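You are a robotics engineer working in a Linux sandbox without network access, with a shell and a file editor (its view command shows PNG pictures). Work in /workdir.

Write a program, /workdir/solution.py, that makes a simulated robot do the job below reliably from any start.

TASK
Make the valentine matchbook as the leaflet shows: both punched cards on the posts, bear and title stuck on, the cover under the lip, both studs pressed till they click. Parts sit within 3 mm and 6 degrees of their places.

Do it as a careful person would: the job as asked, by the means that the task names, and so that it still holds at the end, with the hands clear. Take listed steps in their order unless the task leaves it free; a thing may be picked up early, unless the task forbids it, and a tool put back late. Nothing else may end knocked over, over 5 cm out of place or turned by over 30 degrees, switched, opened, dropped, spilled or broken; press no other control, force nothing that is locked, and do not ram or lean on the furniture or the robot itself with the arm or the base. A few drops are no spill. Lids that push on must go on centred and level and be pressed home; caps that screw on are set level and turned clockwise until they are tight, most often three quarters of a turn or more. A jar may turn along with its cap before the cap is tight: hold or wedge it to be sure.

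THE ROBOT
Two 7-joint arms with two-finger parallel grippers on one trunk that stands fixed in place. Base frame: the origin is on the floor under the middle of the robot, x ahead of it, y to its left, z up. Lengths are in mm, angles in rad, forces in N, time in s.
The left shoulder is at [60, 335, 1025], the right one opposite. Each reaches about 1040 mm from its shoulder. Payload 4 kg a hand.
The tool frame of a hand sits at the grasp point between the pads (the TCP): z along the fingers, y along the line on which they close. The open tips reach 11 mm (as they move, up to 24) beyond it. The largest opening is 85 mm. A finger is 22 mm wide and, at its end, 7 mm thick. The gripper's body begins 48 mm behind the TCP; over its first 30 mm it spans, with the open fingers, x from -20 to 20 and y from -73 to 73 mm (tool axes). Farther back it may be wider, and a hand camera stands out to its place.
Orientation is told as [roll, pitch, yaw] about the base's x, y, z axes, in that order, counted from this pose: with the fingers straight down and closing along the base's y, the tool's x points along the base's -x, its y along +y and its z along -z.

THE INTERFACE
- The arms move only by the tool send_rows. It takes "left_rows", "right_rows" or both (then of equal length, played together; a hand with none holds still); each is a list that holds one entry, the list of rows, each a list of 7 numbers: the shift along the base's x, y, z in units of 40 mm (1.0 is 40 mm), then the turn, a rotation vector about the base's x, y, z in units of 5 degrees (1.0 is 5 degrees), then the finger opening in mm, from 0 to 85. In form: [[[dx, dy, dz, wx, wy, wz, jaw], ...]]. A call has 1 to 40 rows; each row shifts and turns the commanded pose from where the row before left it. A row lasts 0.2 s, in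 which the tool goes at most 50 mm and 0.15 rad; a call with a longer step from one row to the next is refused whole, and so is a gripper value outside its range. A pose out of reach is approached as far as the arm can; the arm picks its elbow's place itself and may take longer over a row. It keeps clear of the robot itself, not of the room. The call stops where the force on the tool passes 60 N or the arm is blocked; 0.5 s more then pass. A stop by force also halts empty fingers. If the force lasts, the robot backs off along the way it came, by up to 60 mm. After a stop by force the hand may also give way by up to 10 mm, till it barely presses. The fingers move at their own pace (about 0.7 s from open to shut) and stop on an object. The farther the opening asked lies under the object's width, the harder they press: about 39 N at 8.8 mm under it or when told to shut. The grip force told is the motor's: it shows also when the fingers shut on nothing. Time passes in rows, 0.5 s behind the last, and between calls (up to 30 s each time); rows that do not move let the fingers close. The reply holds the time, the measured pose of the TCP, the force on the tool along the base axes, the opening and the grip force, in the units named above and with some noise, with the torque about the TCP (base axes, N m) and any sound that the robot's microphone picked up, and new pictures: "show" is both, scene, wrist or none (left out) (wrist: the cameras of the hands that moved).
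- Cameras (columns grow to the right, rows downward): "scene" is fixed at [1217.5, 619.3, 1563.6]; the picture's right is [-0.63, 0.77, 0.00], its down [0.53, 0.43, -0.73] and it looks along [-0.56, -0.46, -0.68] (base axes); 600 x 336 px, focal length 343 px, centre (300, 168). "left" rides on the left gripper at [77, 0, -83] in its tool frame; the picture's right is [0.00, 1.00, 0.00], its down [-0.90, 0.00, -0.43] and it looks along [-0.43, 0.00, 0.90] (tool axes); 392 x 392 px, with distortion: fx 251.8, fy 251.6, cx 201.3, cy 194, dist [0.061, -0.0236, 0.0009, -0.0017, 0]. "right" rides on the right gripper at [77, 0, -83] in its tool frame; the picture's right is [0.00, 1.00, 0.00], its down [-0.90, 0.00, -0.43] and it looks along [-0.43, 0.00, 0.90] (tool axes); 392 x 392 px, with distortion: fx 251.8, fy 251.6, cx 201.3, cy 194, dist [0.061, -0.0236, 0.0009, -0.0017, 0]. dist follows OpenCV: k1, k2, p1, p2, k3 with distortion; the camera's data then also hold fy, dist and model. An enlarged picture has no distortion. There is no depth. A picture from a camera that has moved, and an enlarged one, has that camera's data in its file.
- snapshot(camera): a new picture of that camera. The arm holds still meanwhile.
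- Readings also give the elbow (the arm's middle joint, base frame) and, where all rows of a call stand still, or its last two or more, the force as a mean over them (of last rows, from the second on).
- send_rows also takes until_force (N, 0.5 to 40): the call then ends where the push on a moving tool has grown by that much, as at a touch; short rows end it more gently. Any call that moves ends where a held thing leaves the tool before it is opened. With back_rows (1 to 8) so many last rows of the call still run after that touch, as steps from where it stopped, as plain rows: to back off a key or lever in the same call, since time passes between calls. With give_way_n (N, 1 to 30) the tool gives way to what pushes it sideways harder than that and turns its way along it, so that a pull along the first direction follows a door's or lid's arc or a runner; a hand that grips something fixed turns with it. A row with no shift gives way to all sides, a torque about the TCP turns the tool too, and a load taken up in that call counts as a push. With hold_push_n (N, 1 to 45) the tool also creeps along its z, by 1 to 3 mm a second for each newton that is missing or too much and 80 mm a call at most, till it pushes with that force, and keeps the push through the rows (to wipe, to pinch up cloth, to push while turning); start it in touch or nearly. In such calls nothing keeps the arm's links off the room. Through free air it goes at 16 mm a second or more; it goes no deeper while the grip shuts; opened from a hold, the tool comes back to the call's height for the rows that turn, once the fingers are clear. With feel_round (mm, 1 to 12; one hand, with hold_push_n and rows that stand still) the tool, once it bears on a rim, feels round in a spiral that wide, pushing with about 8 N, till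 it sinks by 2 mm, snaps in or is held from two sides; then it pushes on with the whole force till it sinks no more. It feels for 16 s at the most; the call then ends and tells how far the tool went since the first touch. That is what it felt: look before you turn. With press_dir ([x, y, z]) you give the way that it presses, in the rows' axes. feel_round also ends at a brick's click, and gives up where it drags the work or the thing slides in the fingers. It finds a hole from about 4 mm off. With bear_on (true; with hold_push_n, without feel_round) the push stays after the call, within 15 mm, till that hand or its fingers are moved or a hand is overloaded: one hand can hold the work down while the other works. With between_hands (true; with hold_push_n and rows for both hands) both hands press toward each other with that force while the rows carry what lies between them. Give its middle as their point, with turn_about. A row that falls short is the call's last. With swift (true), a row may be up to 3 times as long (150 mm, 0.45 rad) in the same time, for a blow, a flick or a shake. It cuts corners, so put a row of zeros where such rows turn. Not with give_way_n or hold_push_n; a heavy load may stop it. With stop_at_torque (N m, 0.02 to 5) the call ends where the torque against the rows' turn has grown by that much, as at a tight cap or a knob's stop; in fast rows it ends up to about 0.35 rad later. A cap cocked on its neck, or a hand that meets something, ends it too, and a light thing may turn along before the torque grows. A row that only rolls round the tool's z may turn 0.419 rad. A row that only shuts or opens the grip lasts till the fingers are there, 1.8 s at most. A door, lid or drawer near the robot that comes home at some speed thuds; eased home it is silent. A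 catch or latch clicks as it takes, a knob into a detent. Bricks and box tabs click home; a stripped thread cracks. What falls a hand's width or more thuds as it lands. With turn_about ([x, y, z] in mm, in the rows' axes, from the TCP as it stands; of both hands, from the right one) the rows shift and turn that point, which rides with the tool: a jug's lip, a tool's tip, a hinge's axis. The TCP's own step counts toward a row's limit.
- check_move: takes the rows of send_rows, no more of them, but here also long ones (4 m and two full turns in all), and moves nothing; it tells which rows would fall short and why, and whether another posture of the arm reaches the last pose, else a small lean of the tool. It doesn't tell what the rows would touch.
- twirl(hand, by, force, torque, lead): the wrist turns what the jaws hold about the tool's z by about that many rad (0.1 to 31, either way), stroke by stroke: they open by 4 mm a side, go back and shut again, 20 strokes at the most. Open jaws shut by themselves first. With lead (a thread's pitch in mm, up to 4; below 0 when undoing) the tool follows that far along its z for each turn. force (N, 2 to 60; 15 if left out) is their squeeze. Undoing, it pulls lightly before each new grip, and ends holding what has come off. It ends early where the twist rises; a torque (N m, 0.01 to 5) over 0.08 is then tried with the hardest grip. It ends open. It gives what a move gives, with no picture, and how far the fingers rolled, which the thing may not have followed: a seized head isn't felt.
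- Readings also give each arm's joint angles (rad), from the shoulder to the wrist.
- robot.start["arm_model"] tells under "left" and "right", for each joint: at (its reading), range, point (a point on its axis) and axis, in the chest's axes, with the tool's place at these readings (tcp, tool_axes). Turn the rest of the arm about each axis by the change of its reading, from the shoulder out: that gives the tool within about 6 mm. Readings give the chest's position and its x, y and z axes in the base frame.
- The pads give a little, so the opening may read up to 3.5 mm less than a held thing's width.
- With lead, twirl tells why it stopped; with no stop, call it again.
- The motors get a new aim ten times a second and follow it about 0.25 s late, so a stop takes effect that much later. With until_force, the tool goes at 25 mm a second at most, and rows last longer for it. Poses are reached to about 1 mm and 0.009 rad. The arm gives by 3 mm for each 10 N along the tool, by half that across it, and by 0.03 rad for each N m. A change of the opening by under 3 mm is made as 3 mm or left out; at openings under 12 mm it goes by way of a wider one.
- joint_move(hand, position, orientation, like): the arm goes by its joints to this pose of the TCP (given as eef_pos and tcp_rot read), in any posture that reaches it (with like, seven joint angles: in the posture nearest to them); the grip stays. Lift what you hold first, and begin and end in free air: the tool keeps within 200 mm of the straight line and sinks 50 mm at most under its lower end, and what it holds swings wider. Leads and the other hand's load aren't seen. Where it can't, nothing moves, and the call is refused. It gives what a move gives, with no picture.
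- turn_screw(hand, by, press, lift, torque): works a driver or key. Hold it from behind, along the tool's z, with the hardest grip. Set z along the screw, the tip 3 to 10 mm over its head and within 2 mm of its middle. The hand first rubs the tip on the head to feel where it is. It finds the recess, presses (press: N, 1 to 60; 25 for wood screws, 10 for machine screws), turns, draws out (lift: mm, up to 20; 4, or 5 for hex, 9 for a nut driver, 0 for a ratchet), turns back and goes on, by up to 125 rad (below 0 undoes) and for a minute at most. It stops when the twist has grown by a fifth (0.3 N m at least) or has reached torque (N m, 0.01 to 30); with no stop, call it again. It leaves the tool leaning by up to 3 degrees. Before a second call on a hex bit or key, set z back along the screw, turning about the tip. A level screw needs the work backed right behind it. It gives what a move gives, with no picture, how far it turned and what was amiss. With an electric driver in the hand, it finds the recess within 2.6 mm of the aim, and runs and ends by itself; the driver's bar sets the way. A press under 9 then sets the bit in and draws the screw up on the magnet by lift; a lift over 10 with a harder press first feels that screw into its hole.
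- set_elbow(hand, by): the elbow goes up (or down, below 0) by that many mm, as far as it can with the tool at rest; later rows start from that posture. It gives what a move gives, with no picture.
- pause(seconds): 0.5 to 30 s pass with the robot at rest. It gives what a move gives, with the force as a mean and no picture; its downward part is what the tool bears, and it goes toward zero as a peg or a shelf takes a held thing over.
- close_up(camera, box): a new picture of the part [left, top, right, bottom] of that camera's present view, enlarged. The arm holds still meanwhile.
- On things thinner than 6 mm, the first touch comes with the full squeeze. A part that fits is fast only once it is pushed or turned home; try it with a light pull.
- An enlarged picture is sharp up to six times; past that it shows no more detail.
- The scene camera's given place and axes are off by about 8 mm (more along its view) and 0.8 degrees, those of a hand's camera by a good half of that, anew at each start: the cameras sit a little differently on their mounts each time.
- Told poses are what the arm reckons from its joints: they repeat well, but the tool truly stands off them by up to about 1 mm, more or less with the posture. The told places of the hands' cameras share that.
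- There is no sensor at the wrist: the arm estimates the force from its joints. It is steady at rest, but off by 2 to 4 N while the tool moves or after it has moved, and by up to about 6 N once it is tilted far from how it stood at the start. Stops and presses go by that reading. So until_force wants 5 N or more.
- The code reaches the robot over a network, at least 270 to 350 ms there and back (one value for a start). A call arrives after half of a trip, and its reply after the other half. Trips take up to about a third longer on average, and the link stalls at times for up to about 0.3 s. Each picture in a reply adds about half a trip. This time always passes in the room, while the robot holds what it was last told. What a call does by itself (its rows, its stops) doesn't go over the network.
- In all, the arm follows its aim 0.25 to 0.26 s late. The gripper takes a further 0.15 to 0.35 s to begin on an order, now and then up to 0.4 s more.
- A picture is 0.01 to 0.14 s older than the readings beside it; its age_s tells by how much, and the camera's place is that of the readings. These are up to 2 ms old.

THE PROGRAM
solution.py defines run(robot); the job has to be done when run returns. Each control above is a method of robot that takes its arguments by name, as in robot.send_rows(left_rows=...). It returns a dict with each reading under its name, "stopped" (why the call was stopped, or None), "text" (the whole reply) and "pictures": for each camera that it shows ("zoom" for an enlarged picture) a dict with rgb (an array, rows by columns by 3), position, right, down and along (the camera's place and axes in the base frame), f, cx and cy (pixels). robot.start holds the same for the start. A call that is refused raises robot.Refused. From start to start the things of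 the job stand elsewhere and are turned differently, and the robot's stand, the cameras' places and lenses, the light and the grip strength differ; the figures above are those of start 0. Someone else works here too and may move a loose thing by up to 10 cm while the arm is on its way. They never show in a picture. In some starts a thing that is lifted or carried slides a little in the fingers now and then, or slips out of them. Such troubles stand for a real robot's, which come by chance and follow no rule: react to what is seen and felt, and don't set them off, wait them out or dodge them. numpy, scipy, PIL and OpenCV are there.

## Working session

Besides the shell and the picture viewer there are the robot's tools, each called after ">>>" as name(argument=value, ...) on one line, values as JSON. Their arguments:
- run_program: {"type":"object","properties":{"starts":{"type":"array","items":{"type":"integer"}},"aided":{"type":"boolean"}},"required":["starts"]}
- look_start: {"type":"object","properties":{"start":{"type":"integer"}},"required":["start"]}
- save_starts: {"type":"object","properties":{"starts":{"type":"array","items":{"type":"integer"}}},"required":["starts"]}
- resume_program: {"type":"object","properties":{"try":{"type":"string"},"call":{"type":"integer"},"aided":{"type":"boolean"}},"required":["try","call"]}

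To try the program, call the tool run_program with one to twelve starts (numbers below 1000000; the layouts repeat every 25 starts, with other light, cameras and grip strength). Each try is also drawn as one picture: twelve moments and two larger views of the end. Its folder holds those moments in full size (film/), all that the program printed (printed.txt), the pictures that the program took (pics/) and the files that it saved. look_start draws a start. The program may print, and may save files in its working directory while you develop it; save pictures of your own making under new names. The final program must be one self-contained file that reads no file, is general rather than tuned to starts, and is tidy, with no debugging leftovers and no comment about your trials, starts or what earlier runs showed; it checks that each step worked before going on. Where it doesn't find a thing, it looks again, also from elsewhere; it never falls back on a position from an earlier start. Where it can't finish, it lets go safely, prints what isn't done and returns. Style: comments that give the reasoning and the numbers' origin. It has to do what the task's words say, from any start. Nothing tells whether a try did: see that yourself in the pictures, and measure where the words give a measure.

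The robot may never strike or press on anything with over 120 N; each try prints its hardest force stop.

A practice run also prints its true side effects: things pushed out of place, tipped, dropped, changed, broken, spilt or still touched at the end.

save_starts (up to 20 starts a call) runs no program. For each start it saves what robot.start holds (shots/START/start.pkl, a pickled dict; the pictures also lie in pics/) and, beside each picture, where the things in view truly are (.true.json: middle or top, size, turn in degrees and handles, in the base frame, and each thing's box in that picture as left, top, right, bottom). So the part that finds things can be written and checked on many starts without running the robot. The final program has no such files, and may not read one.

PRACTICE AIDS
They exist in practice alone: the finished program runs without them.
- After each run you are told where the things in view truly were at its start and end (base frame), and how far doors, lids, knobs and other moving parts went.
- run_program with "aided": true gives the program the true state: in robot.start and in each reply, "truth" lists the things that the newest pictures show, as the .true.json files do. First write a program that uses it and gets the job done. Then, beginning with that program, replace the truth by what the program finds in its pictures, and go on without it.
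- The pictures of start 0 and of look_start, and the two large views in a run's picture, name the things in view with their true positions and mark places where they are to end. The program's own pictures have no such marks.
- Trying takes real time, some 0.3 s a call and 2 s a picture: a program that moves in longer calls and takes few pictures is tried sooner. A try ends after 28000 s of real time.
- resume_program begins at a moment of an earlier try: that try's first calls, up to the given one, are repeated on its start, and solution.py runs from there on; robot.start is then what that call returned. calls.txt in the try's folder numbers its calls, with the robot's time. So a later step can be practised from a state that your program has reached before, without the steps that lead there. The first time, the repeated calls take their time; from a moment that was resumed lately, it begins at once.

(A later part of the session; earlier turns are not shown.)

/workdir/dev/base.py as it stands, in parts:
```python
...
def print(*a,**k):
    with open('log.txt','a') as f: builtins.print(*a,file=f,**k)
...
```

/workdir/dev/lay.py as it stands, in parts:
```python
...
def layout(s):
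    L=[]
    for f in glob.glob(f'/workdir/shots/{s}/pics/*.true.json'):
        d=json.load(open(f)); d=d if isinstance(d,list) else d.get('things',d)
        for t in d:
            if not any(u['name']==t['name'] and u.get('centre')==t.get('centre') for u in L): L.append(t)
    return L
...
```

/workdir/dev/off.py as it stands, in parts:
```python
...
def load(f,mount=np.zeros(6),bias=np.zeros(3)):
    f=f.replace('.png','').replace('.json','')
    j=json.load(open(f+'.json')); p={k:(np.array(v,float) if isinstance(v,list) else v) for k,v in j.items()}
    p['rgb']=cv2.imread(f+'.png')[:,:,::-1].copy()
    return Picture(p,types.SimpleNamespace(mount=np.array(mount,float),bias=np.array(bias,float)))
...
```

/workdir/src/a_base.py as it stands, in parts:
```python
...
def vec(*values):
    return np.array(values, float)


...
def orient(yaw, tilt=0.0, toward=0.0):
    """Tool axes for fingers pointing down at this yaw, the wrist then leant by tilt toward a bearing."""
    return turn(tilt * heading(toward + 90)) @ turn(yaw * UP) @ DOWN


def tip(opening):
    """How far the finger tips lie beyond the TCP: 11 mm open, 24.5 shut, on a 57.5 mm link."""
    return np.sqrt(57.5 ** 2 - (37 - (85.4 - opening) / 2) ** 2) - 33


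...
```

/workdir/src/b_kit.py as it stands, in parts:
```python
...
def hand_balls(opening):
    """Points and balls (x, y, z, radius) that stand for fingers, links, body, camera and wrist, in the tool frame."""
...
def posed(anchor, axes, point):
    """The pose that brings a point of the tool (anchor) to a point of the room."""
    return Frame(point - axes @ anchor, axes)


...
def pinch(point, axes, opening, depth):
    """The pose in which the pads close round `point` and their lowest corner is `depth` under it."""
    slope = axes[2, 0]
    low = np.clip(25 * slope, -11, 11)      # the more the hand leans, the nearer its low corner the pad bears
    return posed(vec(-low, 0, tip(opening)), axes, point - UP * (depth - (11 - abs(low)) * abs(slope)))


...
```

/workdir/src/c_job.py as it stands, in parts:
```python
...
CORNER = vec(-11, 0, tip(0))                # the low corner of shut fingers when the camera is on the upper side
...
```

```bash
cd /workdir; for s in 14 16; do echo == $s; grep -v '^[0-9.]* view' runs/028_start$s/log.txt | cut -c1-150; done
```

```text
== 14
4.2 wrap coarse <[687.92, -133.95, 769.0] y0.01 t0.0> 0.94 1.00
28.4 mount [1.95, 2.06, 4.46, -0.15, 0.0, 0.06] <[691.17, -131.66, 769.17] y-0.12 t0.0> rms 0.15
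40.5 felt <[691.17, -131.66, 769.17] y-0.12 t0.0> 768.82 [-0.4, 0.3, 5.8]
42.0 mount [1.94, 1.97, 4.79, -0.15, 0.01, 0.06] <[691.2, -131.61, 768.82] y-0.12 t0.0> rms 0.15
69.4 mount [-2.17, 3.81, 11.98, 0.22, 0.11, 0.08] <[688.47, -129.9, 769.7] y-0.12 t0.0> rms 0.13
84.5 felt <[688.47, -129.9, 769.7] y-0.12 t0.0> 768.57 [0.2, 1.2, 7.8]
86.0 mount [-2.17, 3.41, 13.07, 0.23, 0.12, 0.07] <[688.75, -130.03, 768.57] y-0.11 t0.0> rms 0.13
91.5 CHECKPOINT setup
96.8 locate blue card <[34.94, 185.66, 1.97] y-2.01 t0.1> 0.85 1.00
103.1 gripped right 58.50 18.10 <[0.15, 0.08, -0.22] y0.27 t0.3>
107.6 in hand <[0.36, 1.67, -0.1] y1.69 t1.0> [0.13, -0.97, 1.7] 0.92
111.4 book <[690.71, -130.76, 768.16] y-0.10 t0.0> 60 [-0.01, -0.0, -0.1]
111.4 sockets <[0.04, -0.0, 0.0] y0.03 t0.0> 0.69
111.4 in hand <[-0.03, 0.02, 0.02] y0.04 t0.2> [0.01, 0.19, 0.04] 0.47
123.5 TRIAL [0, 0] [-0.12, 0.18, 8.83] [0.18, 0.18, 6.53] [0.28, 0.38, 4.03] 0.50 -0.10
123.5 in hand <[-0.11, -0.02, 0.01] y-0.11 t0.2> [-0.05, 0.15, -0.11] 0.43
129.0 book <[690.81, -131.03, 768.02] y-0.14 t0.0> 69 [-0.0, -0.0, -0.14]
129.0 sockets <[-0.16, 0.01, 0.0] y0.01 t0.0> 0.67
129.0 in hand <[0.29, -0.12, 0.0] y-0.10 t0.0> [0.0, 0.02, -0.1] 0.46
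141.1 TRIAL [0, 0.6] [0.33, 0.11, 8.53] [0.33, 0.21, 6.23] [0.33, 0.21, 4.33] -1.50 -1.70
141.1 in hand <[-0.27, 0.24, 0.0] y-0.06 t0.7> [0.72, -0.05, -0.06] 0.44
146.6 book <[690.71, -130.91, 768.07] y-0.13 t0.0> 63 [0.0, -0.0, -0.13]
146.6 sockets <[0.08, 0.02, 0.0] y0.02 t0.0> 0.67
146.6 in hand <[-0.04, 0.36, 0.01] y0.05 t0.1> [0.01, 0.1, 0.05] 0.46
153.8 TRIAL [0, -0.6] [0.22, -0.51, 9.04] [-0.0, -0.31, 6.54] [0.1, -0.41, 4.24] 0.90 0.40
153.8 in hand <[0.05, -0.16, 0.01] y-0.01 t0.4> [0.4, 0.09, -0.01] 0.48
159.3 book <[690.66, -130.79, 767.95] y-0.15 t0.0> 58 [-0.0, 0.0, -0.15]
159.3 sockets <[0.11, 0.08, 0.0] y0.08 t0.0> 0.69
159.3 in hand <[-0.35, -0.15, -0.01] y-0.12 t0.2> [-0.01, -0.2, -0.12] 0.46
171.4 TRIAL [0.6, 0] [0.07, -0.1, 9.14] [0.59, -0.3, 6.64] [0.69, -0.2, 4.34] 1.70 3.50
171.4 in hand <[0.03, -0.21, 0.01] y0.16 t0.7> [0.66, 0.29, 0.16] 0.47
176.9 book <[690.75, -130.65, 768.03] y-0.30 t0.0> 61 [0.0, 0.0, -0.3]
176.9 sockets <[-0.16, 0.02, 0.0] y-0.02 t0.0> 0.69
176.9 in hand <[0.13, 0.02, 0.01] y0.01 t0.1> [0.01, 0.09, 0.01] 0.45
186.5 TRIAL [-0.6, 0] [-0.41, -0.06, 8.67] [-0.31, -0.16, 6.47] [-0.21, -0.16, 4.37] -0.40 0.30
186.5 in hand <[0.01, -0.08, 0.01] y0.20 t1.0> [0.95, 0.05, 0.2] 0.44
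192.0 book <[690.84, -130.73, 768.14] y-0.26 t0.0> 60 [-0.0, 0.0, -0.26]
192.0 sockets <[-0.13, -0.0, 0.0] y0.01 t0.0> 0.72
192.0 in hand <[0.23, -0.08, 0.03] y0.11 t0.2> [0.02, 0.22, 0.11] 0.47
204.0 TRIAL [0, 0] [0.54, 0.07, 9.01] [0.44, -0.03, 7.21] [0.84, 0.07, 4.11] 1.50 0.00
204.0 in hand <[-0.3, -0.05, 0.0] y-0.10 t0.3> [0.27, 0.03, -0.1] 0.46
206.1 low 0.60
210.2 book <[690.86, -130.55, 768.42] y-0.19 t0.0> 112 [-0.0, -0.0, -0.19]
210.2 in hand <[-0.35, 0.33, -0.15] y0.27 t0.1> [-0.02, -0.1, 0.27] 0.92
210.2    TRUE blue card:[689, -127, 770] y-180.0 t0 | pink card:[725, -375, 771] y-178.0 t0
214.3 locate pink card <[35.22, -244.55, 1.93] y2.01 t0.1> 0.83 1.00
222.7 gripped right 58.10 18.10 <[-0.48, 0.26, -0.29] y0.31 t0.3>
227.8 in hand <[1.0, 0.01, 0.2] y-0.49 t1.3> [-0.15, -1.27, -0.49] 0.74
231.7 book <[691.0, -130.55, 768.39] y-0.17 t0.0> 61 [-0.0, 0.0, -0.17]
231.7 sockets <[-0.12, -0.12, 0.0] y0.03 t0.0> 0.72
231.7 in hand <[0.23, -0.58, -0.0] y0.06 t0.2> [0.01, -0.17, 0.06] 0.47
238.7 TRIAL [0, 0] [-0.09, 0.09, 8.9] [0.11, 0.29, 7.1] [-0.09, -0.01, 4.9] 0.60 1.00
238.7 in hand <[0.07, 0.06, -0.02] y-0.12 t0.3> [-0.26, 0.02, -0.12] 0.47
244.2 book <[690.91, -130.55, 768.56] y-0.16 t0.0> 60 [0.01, 0.0, -0.16]
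244.2 sockets <[0.13, -0.09, 0.0] y-0.06 t0.0> 0.75
244.2 in hand <[-0.22, 0.24, -0.01] y0.20 t0.5> [0.01, -0.52, 0.2] 0.48
256.5 TRIAL [0, 0] [0.37, -0.66, 8.81] [0.61, -0.8, 8.13] [0.62, -0.5, 6.63] 3.50 3.80
256.5 in hand <[0.26, 0.03, -0.02] y0.04 t1.5> [1.52, 0.02, 0.04] 0.48
258.9 low 3.90
263.0 book <[691.68, -129.78, 768.51] y-0.21 t0.0> 114 [-0.01, -0.0, -0.21]
263.0 in hand <[-0.46, -0.44, 0.13] y-0.30 t0.3> [-0.16, 0.28, -0.3] 0.74
263.0    TRUE blue card:[690, -126, 770] y-180.0 t0 | pink card:[690, -127, 771] y180.0 t0
268.4 CHECKPOINT pink
== 16
3.7 wrap coarse <[591.6, -28.22, 769.0] y0.21 t0.0> 0.93 1.00
26.9 mount [-3.53, 0.52, -3.3, 0.12, -0.12, 0.21] <[589.54, -32.24, 769.52] y-0.10 t0.0> rms 0.22
40.6 felt <[589.54, -32.24, 769.52] y-0.10 t0.0> 768.73 [-1.1, 0.3, 9.6]
42.0 mount [-3.55, 0.31, -2.55, 0.12, -0.12, 0.2] <[589.62, -32.13, 768.74] y-0.09 t0.0> rms 0.22
68.0 mount [0.51, -2.53, 1.95, 0.17, -0.06, -0.07] <[590.0, -31.47, 769.96] y-0.45 t0.0> rms 0.14
84.6 felt <[590.0, -31.47, 769.96] y-0.45 t0.0> 768.63 [-0.2, -0.1, 7.9]
86.0 mount [0.53, -2.96, 3.23, 0.17, -0.06, -0.09] <[590.25, -31.58, 768.63] y-0.43 t0.0> rms 0.14
91.2 CHECKPOINT setup
95.4 locate blue card <[35.35, 185.72, 1.5] y-2.38 t0.1> 0.74 1.00
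101.6 gripped left 58.10 18.10 <[-0.3, 0.29, -0.5] y0.33 t0.2>
106.2 in hand <[0.71, -0.61, 0.97] y-0.59 t1.4> [-0.03, -1.43, -0.59] 0.83
109.9 book <[589.61, -31.75, 767.8] y-0.43 t0.0> 60 [-0.02, -0.03, -0.43]
109.9 sockets <[-0.05, 0.09, 0.0] y0.15 t0.0> 0.86
109.9 in hand <[0.03, 0.3, -0.02] y-0.33 t0.3> [-0.01, -0.35, -0.33] 0.36
121.9 TRIAL [0, 0] [0.14, -0.34, 9.2] [0.42, -0.41, 8.48] [0.62, -0.65, 7.1] 2.90 3.40
121.9 in hand <[-0.55, -0.07, -0.03] y-0.61 t1.5> [0.99, -1.09, -0.6] 0.35
127.2 book <[589.45, -31.31, 767.72] y-0.36 t0.0> 58 [0.01, -0.03, -0.36]
127.2 sockets <[0.09, -0.23, 0.0] y0.00 t0.0> 0.78
127.2 in hand <[-0.19, 1.04, 0.05] y-0.03 t0.0> [0.04, -0.03, -0.03] 0.38
139.2 TRIAL [0, 0.6] [-0.21, 0.79, 9.46] [-0.51, 0.89, 7.06] [-0.41, 0.69, 4.96] 0.70 1.00
139.2 in hand <[-0.54, -0.09, -0.02] y-0.83 t0.9> [0.52, -0.73, -0.83] 0.33
144.5 book <[589.38, -31.2, 767.9] y-0.34 t0.0> 59 [0.02, -0.03, -0.34]
144.5 sockets <[0.05, -0.2, 0.0] y0.05 t0.0> 0.75
144.5 in hand <[-0.42, 0.28, 0.05] y-0.56 t0.5> [0.04, -0.49, -0.56] 0.39
153.0 TRIAL [0, -0.6] [0.06, -0.65, 8.48] [-0.17, -0.63, 7.42] [0.49, -0.77, 6.64] 0.20 3.60
153.0 in hand <[-0.11, -0.09, -0.02] y-0.27 t0.8> [0.72, -0.42, -0.26] 0.34
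158.3 book <[589.7, -31.18, 767.9] y-0.41 t0.0> 61 [0.01, -0.02, -0.41]
158.3 sockets <[0.04, -0.2, 0.0] y0.09 t0.0> 0.75
158.3 in hand <[0.29, 1.51, 0.02] y1.19 t0.5> [0.02, 0.54, 1.19] 0.29
170.2 TRIAL [0.6, 0] [0.97, -0.05, 9.75] [0.97, -0.05, 7.55] [0.89, 0.29, 6.23] 0.30 2.00
170.2 in hand <[1.01, -0.08, -0.01] y1.40 t1.1> [-0.35, 1.02, 1.41] 0.32
175.5 book <[589.12, -31.12, 767.87] y-0.40 t0.0> 59 [0.01, -0.03, -0.4]
175.5 sockets <[0.08, -0.28, 0.0] y-0.07 t0.0> 0.81
175.5 in hand <[0.09, -0.6, 0.05] y0.35 t0.4> [0.03, 0.37, 0.35] 0.32
187.5 TRIAL [-0.6, 0] [-0.28, 0.62, 8.02] [-0.07, 0.36, 6.7] [-0.06, 0.34, 6.57] 0.60 3.20
187.5 in hand <[0.6, -0.11, -0.01] y0.46 t0.4> [-0.12, 0.38, 0.46] 0.32
192.8 book <[589.32, -31.15, 767.77] y-0.46 t0.0> 59 [0.01, -0.03, -0.46]
192.8 sockets <[0.08, -0.22, 0.0] y0.04 t0.0> 0.78
192.8 in hand <[0.52, -0.21, 0.05] y-0.02 t0.1> [0.03, 0.08, -0.02] 0.33
204.5 TRIAL [0, 0] [-0.77, 0.24, 8.91] [-0.79, 0.04, 6.91] [-0.49, -0.08, 6.58] 0.00 2.90
204.5 in hand <[-1.04, -0.13, 0.0] y-2.01 t1.2> [0.25, -1.17, -2.0] 0.35
207.0 low 4.80
211.3 book <[589.64, -31.14, 767.92] y-0.54 t0.0> 110 [0.02, -0.03, -0.54]
211.3 in hand <[-1.03, -6.09, 4.24] y-0.57 t2.6> [2.61, 0.1, -0.58] 0.53
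211.3    TRUE blue card:[589, -30, 773] y179.0 t4 | pink card:[625, -275, 771] y-178.0 t0
219.9 locate pink card <[35.29, -244.43, 1.85] y1.99 t0.1> 0.77 1.00
230.6 gripped right 58.10 17.80 <[0.31, 0.18, -0.35] y0.32 t0.4>
235.6 in hand <[-0.76, 0.38, 0.22] y-0.39 t0.8> [-0.13, 0.8, -0.39] 0.76
239.3 book <[589.66, -31.75, 768.26] y-0.18 t0.0> 81 [0.01, -0.0, -0.18]
239.3 sockets <[-0.06, -0.17, 0.0] y-0.20 t0.0> 0.72
239.3 in hand <[0.1, 0.01, 0.01] y0.00 t0.0> [0.0, 0.03, 0.0] 0.47
251.0 TRIAL [0, 0] [0.48, 0.07, 8.73] [0.91, 0.51, 8.01] [0.91, 0.75, 6.69] 2.30 3.60
251.0 in hand <[0.21, -0.07, -0.02] y-0.21 t2.4> [2.36, 0.38, -0.22] 0.51
256.3 book <[588.98, -32.19, 768.0] y-0.10 t0.0> 75 [0.03, -0.0, -0.1]
256.3 sockets <[-0.04, -0.14, 0.0] y0.02 t0.0> 0.64
256.3 in hand <[0.61, -0.93, 0.04] y0.21 t0.8> [0.02, -0.75, 0.21] 0.42
267.9 TRIAL [0, 0] [-0.32, 0.27, 8.78] [-0.16, 0.47, 6.78] [0.05, 0.53, 6.5] 0.20 3.70
267.9 in hand <[-0.49, 0.35, -0.01] y-0.22 t0.7> [0.68, 0.25, -0.22] 0.45
270.3 low 4.40
274.7 book <[589.04, -32.46, 768.51] y0.00 t0.0> 114 [-0.03, -0.0, 0.0]
274.7 in hand <[-0.51, 0.85, 0.85] y0.09 t0.9> [-0.77, 0.4, 0.09] 0.57
274.7    TRUE blue card:[589, -29, 770] y180.0 t0 | pink card:[589, -28, 771] y180.0 t0
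279.7 CHECKPOINT pink
```

```bash
cd /workdir; grep desc runs/025_start0/log.txt runs/024_start0/log.txt | cut -c1-110 | head -12; python3 - <<'E'
import cv2,numpy as np,json,glob
ims=[]
for s in range(20):
    j=json.load(open(f'shots/{s}/pics/000_scene.json'))
    d=json.load(open(f'shots/{s}/pics/000_scene.true.json')); d=d if isinstance(d,list) else d.get('things',d)
    if j['position'][0]>900:
        im=cv2.imread(f'shots/{s}/pics/000_scene.png'); print(s,j['position']); ims.append(cv2.resize(im,None,fx=1.5,fy=1.5,interpolation=cv2.INTER_CUBIC))
ims=ims[:4]
cv2.imwrite('/tmp/a.png',np.vstack([np.hstack(ims[:2]),np.hstack(ims[2:4])]))
E
```

```text
runs/025_start0/log.txt:    desc 8 [ 0.3 -0.6  0.4] [0.6, -0.2, 1.7]
runs/025_start0/log.txt:    desc 6 [-0.6  0.6 -0.2] [1.2, -0.2, 2.2]
runs/025_start0/log.txt:    desc 4 [ 0.5 -0.6 -0.4] [1.0, 0.6, 1.7]
runs/025_start0/log.txt:    desc 2 [-0.4  0.1  0.2] [1.1, 0.4, 2.7]
runs/025_start0/log.txt:    desc 0 [0.3 0.7 0.1] [1.0, 1.0, 2.1]
0 [1217.5, 619.3, 1563.6]
1 [1120.1, 595.8, 1642.0]
4 [1208.6, -559.4, 1401.1]
5 [1142.1, -552.0, 1457.3]
7 [1283.9, 714.5, 1418.0]
10 [1236.5, 738.9, 1462.0]
11 [1194.6, -526.3, 1486.7]
12 [1299.2, 1088.3, 1568.6]
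17 [1256.7, -579.8, 1168.7]
```

View /tmp/a.png

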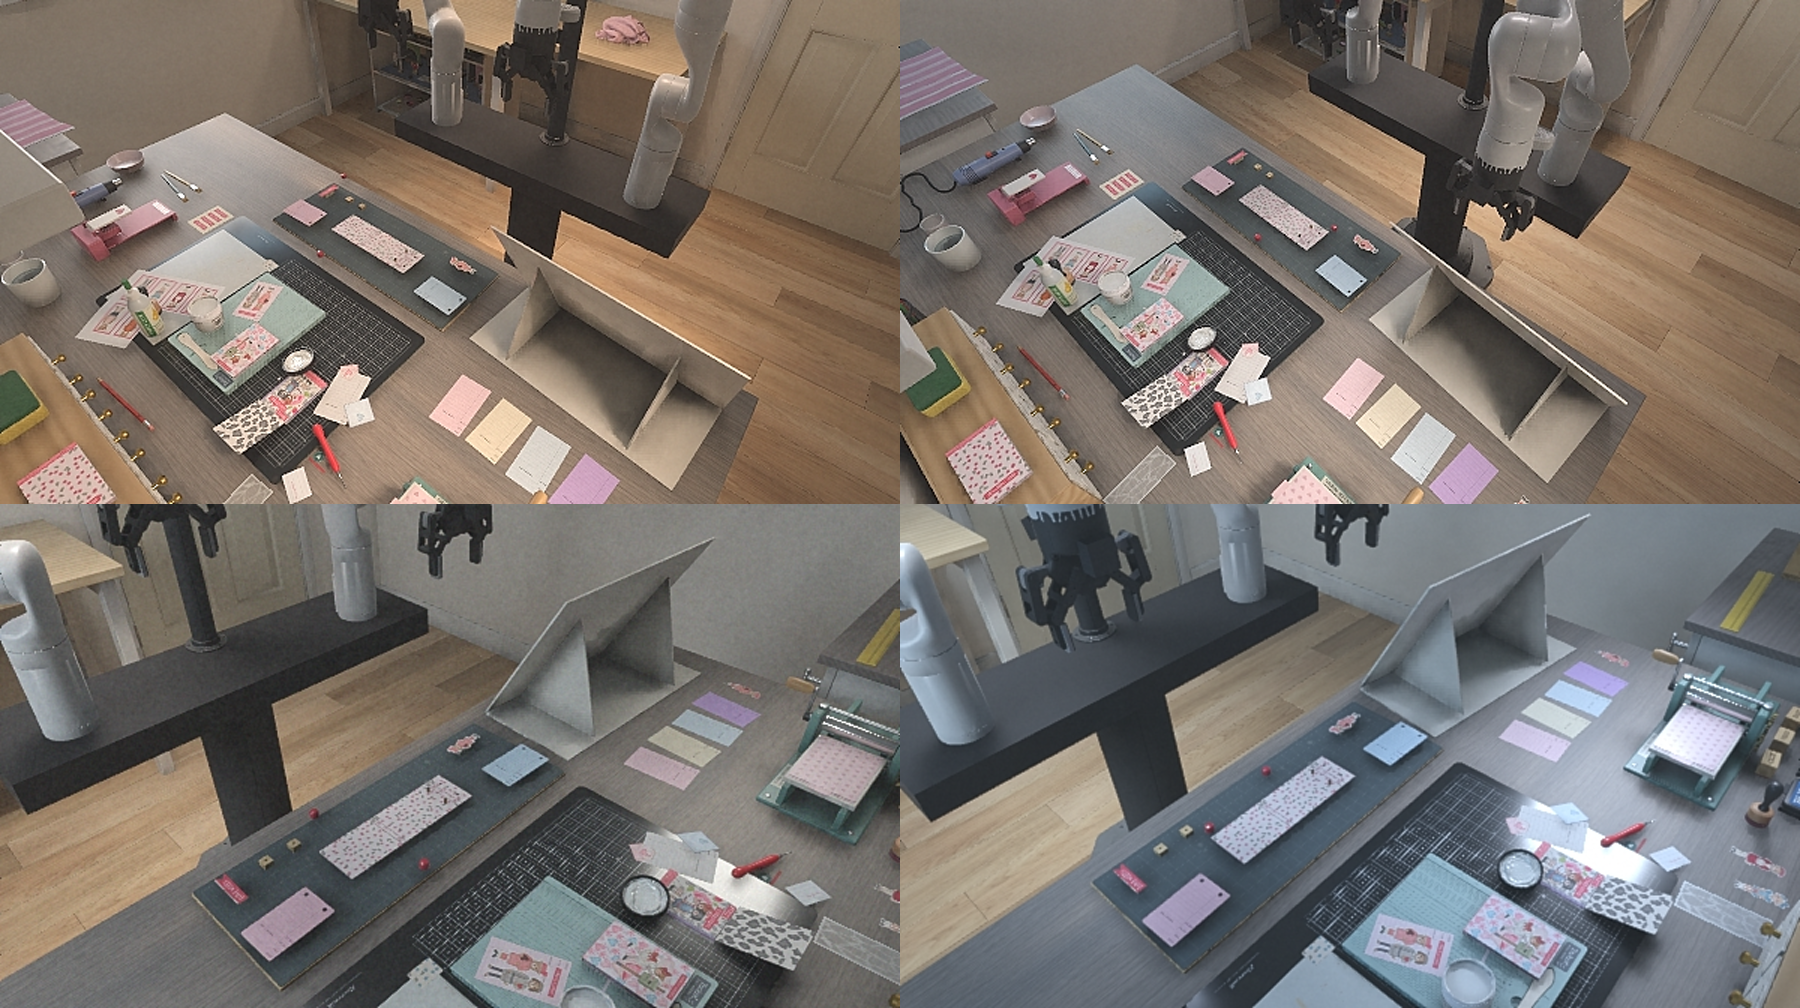

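```bash
cd /workdir; cat > /tmp/t.py <<'E'
import json,numpy as np,sys
sys.path.insert(0,'dev'); from lay import layout
def ray(s,u,v):
    j=json.load(open(f'shots/{s}/pics/000_scene.json'))
    return np.array(j['position']),np.array(j['along'])+np.array(j['right'])*(u/1.5-j['cx'])/j['f']+np.array(j['down'])*(v/1.5-j['cy'])/j['f']
for s,W,pts in ((4,(690,-80),{'top near':(566,600-504,1015),'top far':(712,539-504,1015),'foot near':(487,713-504,752),'base near back':(562,759-504,752),'gusset back':(595,735-504,752)}),
               (5,(640,-80),{'top near':(1432-900,584-504,1015),'top far':(1590-900,514-504,1015),'foot near':(1361-900,691-504,752),'base near back':(1440-900,736-504,752),'gusset back':(1465-900,712-504,752)}),
               (0,(640,-30),{'top near':(492,227,1015),'top far':(751,378,1015),'base near back':(470,337,752),'gusset back':(506,361,752)})):
    L=[t for t in layout(s) if 'leaflet' in t['name']]
    print(s,[(np.array(t['centre'][:2])-W,t['yaw']) for t in L])
    for n,(u,v,z) in pts.items():
        o,d=ray(s,u,v); p=o+d*(z-o[2])/d[2]; print('  ',n,np.round(p[:2]-W))
E
python3 /tmp/t.py
```

```text
4 [(array([ -8., 488.]), -93.0)]
   top near [ 34. 258.]
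   top far [ 65. 642.]
   foot near [-109.  264.]
   base near back [ 68. 248.]
   gusset back [ 69. 342.]
5 [(array([ -4., 478.]), -97.0)]
   top near [  1. 274.]
   top far [ 51. 684.]
   foot near [-139.  280.]
   base near back [ 48. 270.]
   gusset back [ 42. 355.]
0 []
   top near [ 35. 295.]
   top far [ 66. 711.]
   base near back [ 72. 287.]
   gusset back [ 74. 373.]
```

```bash
cd /workdir; cut -c1-170 runs/011_start0/log.txt | tail -12; cut -c1-150 runs/014_start0/log.txt | grep ' T '; python3 - <<'E'
import sys; sys.path.insert(0,'dev'); from lay import layout
for t in layout(0):
    if 'sticker' in t['name'] or 'stud' in t['name']: print(t)
E
```

```text
 left t 80.9 p [579.9, 135.0, 791.6] err [-1.8 -0.2 -0.8] [-0.1 -0.   0.2] F [2.2, 0.8, 0.0] w 25.5 gf 17.3 []
     T bear sticker:[580, 139, 771] y-180.0 t1 [770.0, 773.0]
     T bear sticker:[640, -38, 780] y-180.0 t1 [779.0, 781.0]
STOP stopped in row 9 (left hand): the force on the tool changed by as much as was asked; the commanded pose now lies on the row's line, as far along as the tool got
 left t 92.5 p [640.4, -41.7, 795.3] err [0. 0. 0.] [0. 0. 0.] F [-0.9, 0.3, -0.7] w 25.5 gf 16.6 []
     T bear sticker:[633, -39, 781] y170.0 t44 [767.0, 794.0] | blue card:[640, -29, 770] y180.0 t0 [769.0, 770.0] | pink card:[641, -29, 771] y-180.0 t0 [770.0, 771.0]
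STOP stopped in row 6 (left hand): the held thing left the tool; the commanded pose is now the measured one
 left t 101.0 p [640.2, -41.0, 798.7] err [0. 0. 0.] [0. 0. 0.] F [-0.3, 0.0, 0.0] w 0.0 gf 31.8 []
est position: [-0.1, 0.0, 1024.8]
chest axes: [[1.0, 0.0, 0.0], [0.0, 1.0, 0.0], [0.0, 0.0, 1.0]]
stopped in row 6 (left hand): the held thing left the tool; the commanded pose is now the measured one
     T bear sticker:[726, -39, 759] y164.0 t0 [758.0, 760.0] | blue card:[643, -29, 770] y-180.0 t0 [769.0, 770.0] | pink card:[643, -29, 771] y-180.0 t0 [770.0, 771.0]
     T bear sticker:[640, -38, 780] y-180.0 t1 [779.0, 782.0] | pink card:[640, -28, 771] y-180.0 t0 [770.0, 771.0]
     T bear sticker:[640, -38, 775] y-180.0 t0 [774.0, 777.0] | pink card:[640, -28, 771] y-180.0 t0 [770.0, 771.0]
     T bear sticker:[640, -38, 775] y-180.0 t0 [774.0, 776.0] | pink card:[640, -28, 771] y-180.0 t0 [770.0, 771.0]
     T bear sticker:[640, -39, 774] y174.0 t7 [770.0, 777.0] | pink card:[640, -28, 771] y-180.0 t0 [770.0, 771.0]
     T bear sticker:[640, -39, 774] y175.0 t4 [770.0, 778.0] | pink card:[641, -28, 771] y-180.0 t0 [770.0, 771.0]
     T bear sticker:[639, -39, 774] y175.0 t4 [770.0, 778.0] | pink card:[640, -28, 771] y-179.0 t0 [770.0, 771.0]
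     T bear sticker:[639, -39, 774] y175.0 t4 [770.0, 778.0] | pink card:[640, -28, 771] y-179.0 t0 [770.0, 771.0]
     T bear sticker:[639, -39, 773] y175.0 t0 [771.0, 774.0] | pink card:[640, -28, 771] y-179.0 t0 [770.0, 771.0]
     T bear sticker:[643, -39, 772] y177.0 t0 [771.0, 774.0] | pink card:[644, -28, 771] y-178.0 t0 [770.0, 771.0]
     T bear sticker:[640, -39, 773] y176.0 t0 [771.0, 774.0] | pink card:[641, -28, 771] y-179.0 t0 [770.0, 771.0]
     T bear sticker:[640, -39, 773] y176.0 t0 [771.0, 774.0] | pink card:[641, -28, 771] y-179.0 t0 [770.0, 771.0]
{'name': 'padded bear sticker', 'centre': [580.0, 139.0, 771.0], 'size': [26.0, 65.0, 2.0], 'yaw': -180.0, 'tilt': 0, 'foot_top_z': [770.0, 772.0], 'box': [300, 172, 317, 183]}
{'name': 'padded title sticker', 'centre': [580.0, -295.0, 771.0], 'size': [56.0, 14.0, 2.0], 'yaw': -180.0, 'tilt': 0, 'foot_top_z': [770.0, 772.0], 'box': [213, 123, 226, 132]}
{'name': 'red press stud', 'centre': [496.0, -331.0, 757.0], 'size': [14.0, 14.0, 16.0], 'yaw': -90.0, 'tilt': 90, 'foot_top_z': [748.0, 766.0]}
{'name': 'red press stud', 'centre': [743.0, -141.0, 758.0], 'size': [14.0, 14.0, 16.0], 'yaw': -2.0, 'tilt': 0, 'foot_top_z': [750.0, 766.0]}
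```

```bash
cd /workdir; cat > dev/hh.py <<'E'
exec(open('/workdir/dev/off.py').read())
from scipy.spatial.distance import cdist
def dense(w):
    e=tip(w); P=[(x,s*(w/2+o),e-b,0) for x in np.linspace(-11,11,9) for s in(-1,1) for b in np.arange(0,40,2.) for o in np.linspace(0,7 if b<12 else 14,5)]
    B=hand_balls(w); return np.array(P),B[B[:,3]>0]
def gap(A,wa,B,wb):
    out=[]
    for a in dense(wa):
        for b in dense(wb):
            out.append((cdist(A(a[:,:3]),B(b[:,:3]))-a[:,3:]-b[:,3]).min())
    return np.round(out,1)
E
cat > /tmp/t.py <<'E'
exec(open('/workdir/dev/hh.py').read())
import types
for lean in (45,50):
  for az,ll in ((115,60),(120,62),(120,55)):
    for w,dy in ((25.7,14),(25.7,20),(25.7,26),(56,0),(56,3)):
        R=pinch(vec(0,0,0),orient(-90,lean,-90),w,3.6); L=posed(CORNER,orient(az,ll,az),vec(0,dy,0))
        print(lean,az,ll,w,dy,gap(R,w,L,0),gap(R,w+10,L,0), np.round(L(0,0,-309)))
E
python3 /tmp/t.py
```

```text
45 115 60 25.7 14 [ 0.8 21.9 30.2 34.1] [ 2.2 20.2 31.4 33.8] [-120.  271.  176.]
45 115 60 25.7 20 [ 3.4 26.8 35.  40. ] [ 5.5 25.2 36.2 39.8] [-120.  277.  176.]
45 115 60 25.7 26 [ 7.  31.8 40.1 46. ] [10.  29.6 41.2 45.7] [-120.  283.  176.]
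45 115 60 56 0 [ 5.5  6.2 22.6 16.6] [10.2  6.3 24.5 16.6] [-120.  257.  176.]
45 115 60 56 3 [ 6.2  8.5 24.3 19.5] [11.3  8.6 26.2 19.6] [-120.  260.  176.]
45 120 62 25.7 14 [ 0.5 20.4 30.  31.7] [ 1.5 18.2 31.3 31.3] [-145.  264.  166.]
45 120 62 25.7 20 [ 3.5 25.1 34.8 37.6] [ 4.5 23.2 36.  37.3] [-145.  270.  166.]
45 120 62 25.7 26 [ 8.2 30.1 39.9 43.5] [ 9.7 27.9 41.  43.2] [-145.  276.  166.]
45 120 62 56 0 [ 3.3  3.6 22.3 13.9] [ 7.8  3.1 24.2 13.8] [-145.  250.  166.]
45 120 62 56 3 [ 4.1  5.8 24.2 16.8] [ 9.2  5.5 26.  16.7] [-145.  253.  166.]
45 120 55 25.7 14 [ 0.6 18.6 28.8 27.1] [ 1.5 16.5 30.2 26.8] [-133.  245.  200.]
45 120 55 25.7 20 [ 2.  22.9 33.5 33. ] [ 4.2 21.1 34.8 32.8] [-133.  251.  200.]
45 120 55 25.7 26 [ 5.9 27.6 38.4 39. ] [ 8.5 26.1 39.6 38.7] [-133.  257.  200.]
45 120 55 56 0 [ 4.6  3.8 21.6  9.6] [ 9.   3.7 23.5  9.6] [-133.  231.  200.]
45 120 55 56 3 [ 5.4  5.9 23.5 12.6] [ 9.9  5.8 25.3 12.6] [-133.  234.  200.]
50 115 60 25.7 14 [ 0.8 23.4 32.4 37.8] [ 2.6 21.5 33.6 37.5] [-120.  271.  176.]
50 115 60 25.7 20 [ 3.5 27.9 37.5 43.7] [ 6.2 25.6 38.6 43.5] [-120.  277.  176.]
50 115 60 25.7 26 [ 7.4 32.2 42.7 49.7] [10.2 30.1 43.8 49.5] [-120.  283.  176.]
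50 115 60 56 0 [ 5.5  7.5 23.9 20.1] [10.7  7.3 25.8 20.2] [-120.  257.  176.]
50 115 60 56 3 [ 6.7  9.9 25.7 23.1] [12.1  9.2 27.5 23.2] [-120.  260.  176.]
50 120 62 25.7 14 [ 0.6 21.8 32.2 35.3] [ 1.7 19.8 33.5 35. ] [-145.  264.  166.]
50 120 62 25.7 20 [ 4.1 26.6 37.3 41.2] [ 5.4 24.1 38.4 40.9] [-145.  270.  166.]
50 120 62 25.7 26 [ 8.5 30.8 42.5 47.2] [10.6 28.4 43.6 46.9] [-145.  276.  166.]
50 120 62 56 0 [ 3.3  4.8 23.8 17.4] [ 8.5  4.7 25.7 17.3] [-145.  250.  166.]
50 120 62 56 3 [ 4.8  7.1 25.6 20.3] [10.   6.9 27.5 20.3] [-145.  253.  166.]
50 120 55 25.7 14 [ 0.7 19.8 30.9 30.9] [ 2.1 17.9 32.2 30.6] [-133.  245.  200.]
50 120 55 25.7 20 [ 2.2 24.3 35.8 36.8] [ 5.1 22.7 37.  36.6] [-133.  251.  200.]
50 120 55 25.7 26 [ 6.2 29.1 40.9 42.8] [ 8.6 27.1 42.  42.6] [-133.  257.  200.]
50 120 55 56 0 [ 4.7  5.3 23.3 13.3] [ 9.1  5.1 25.2 13.4] [-133.  231.  200.]
50 120 55 56 3 [ 5.5  7.2 25.1 16.3] [10.1  7.1 27.  16.3] [-133.  234.  200.]
```

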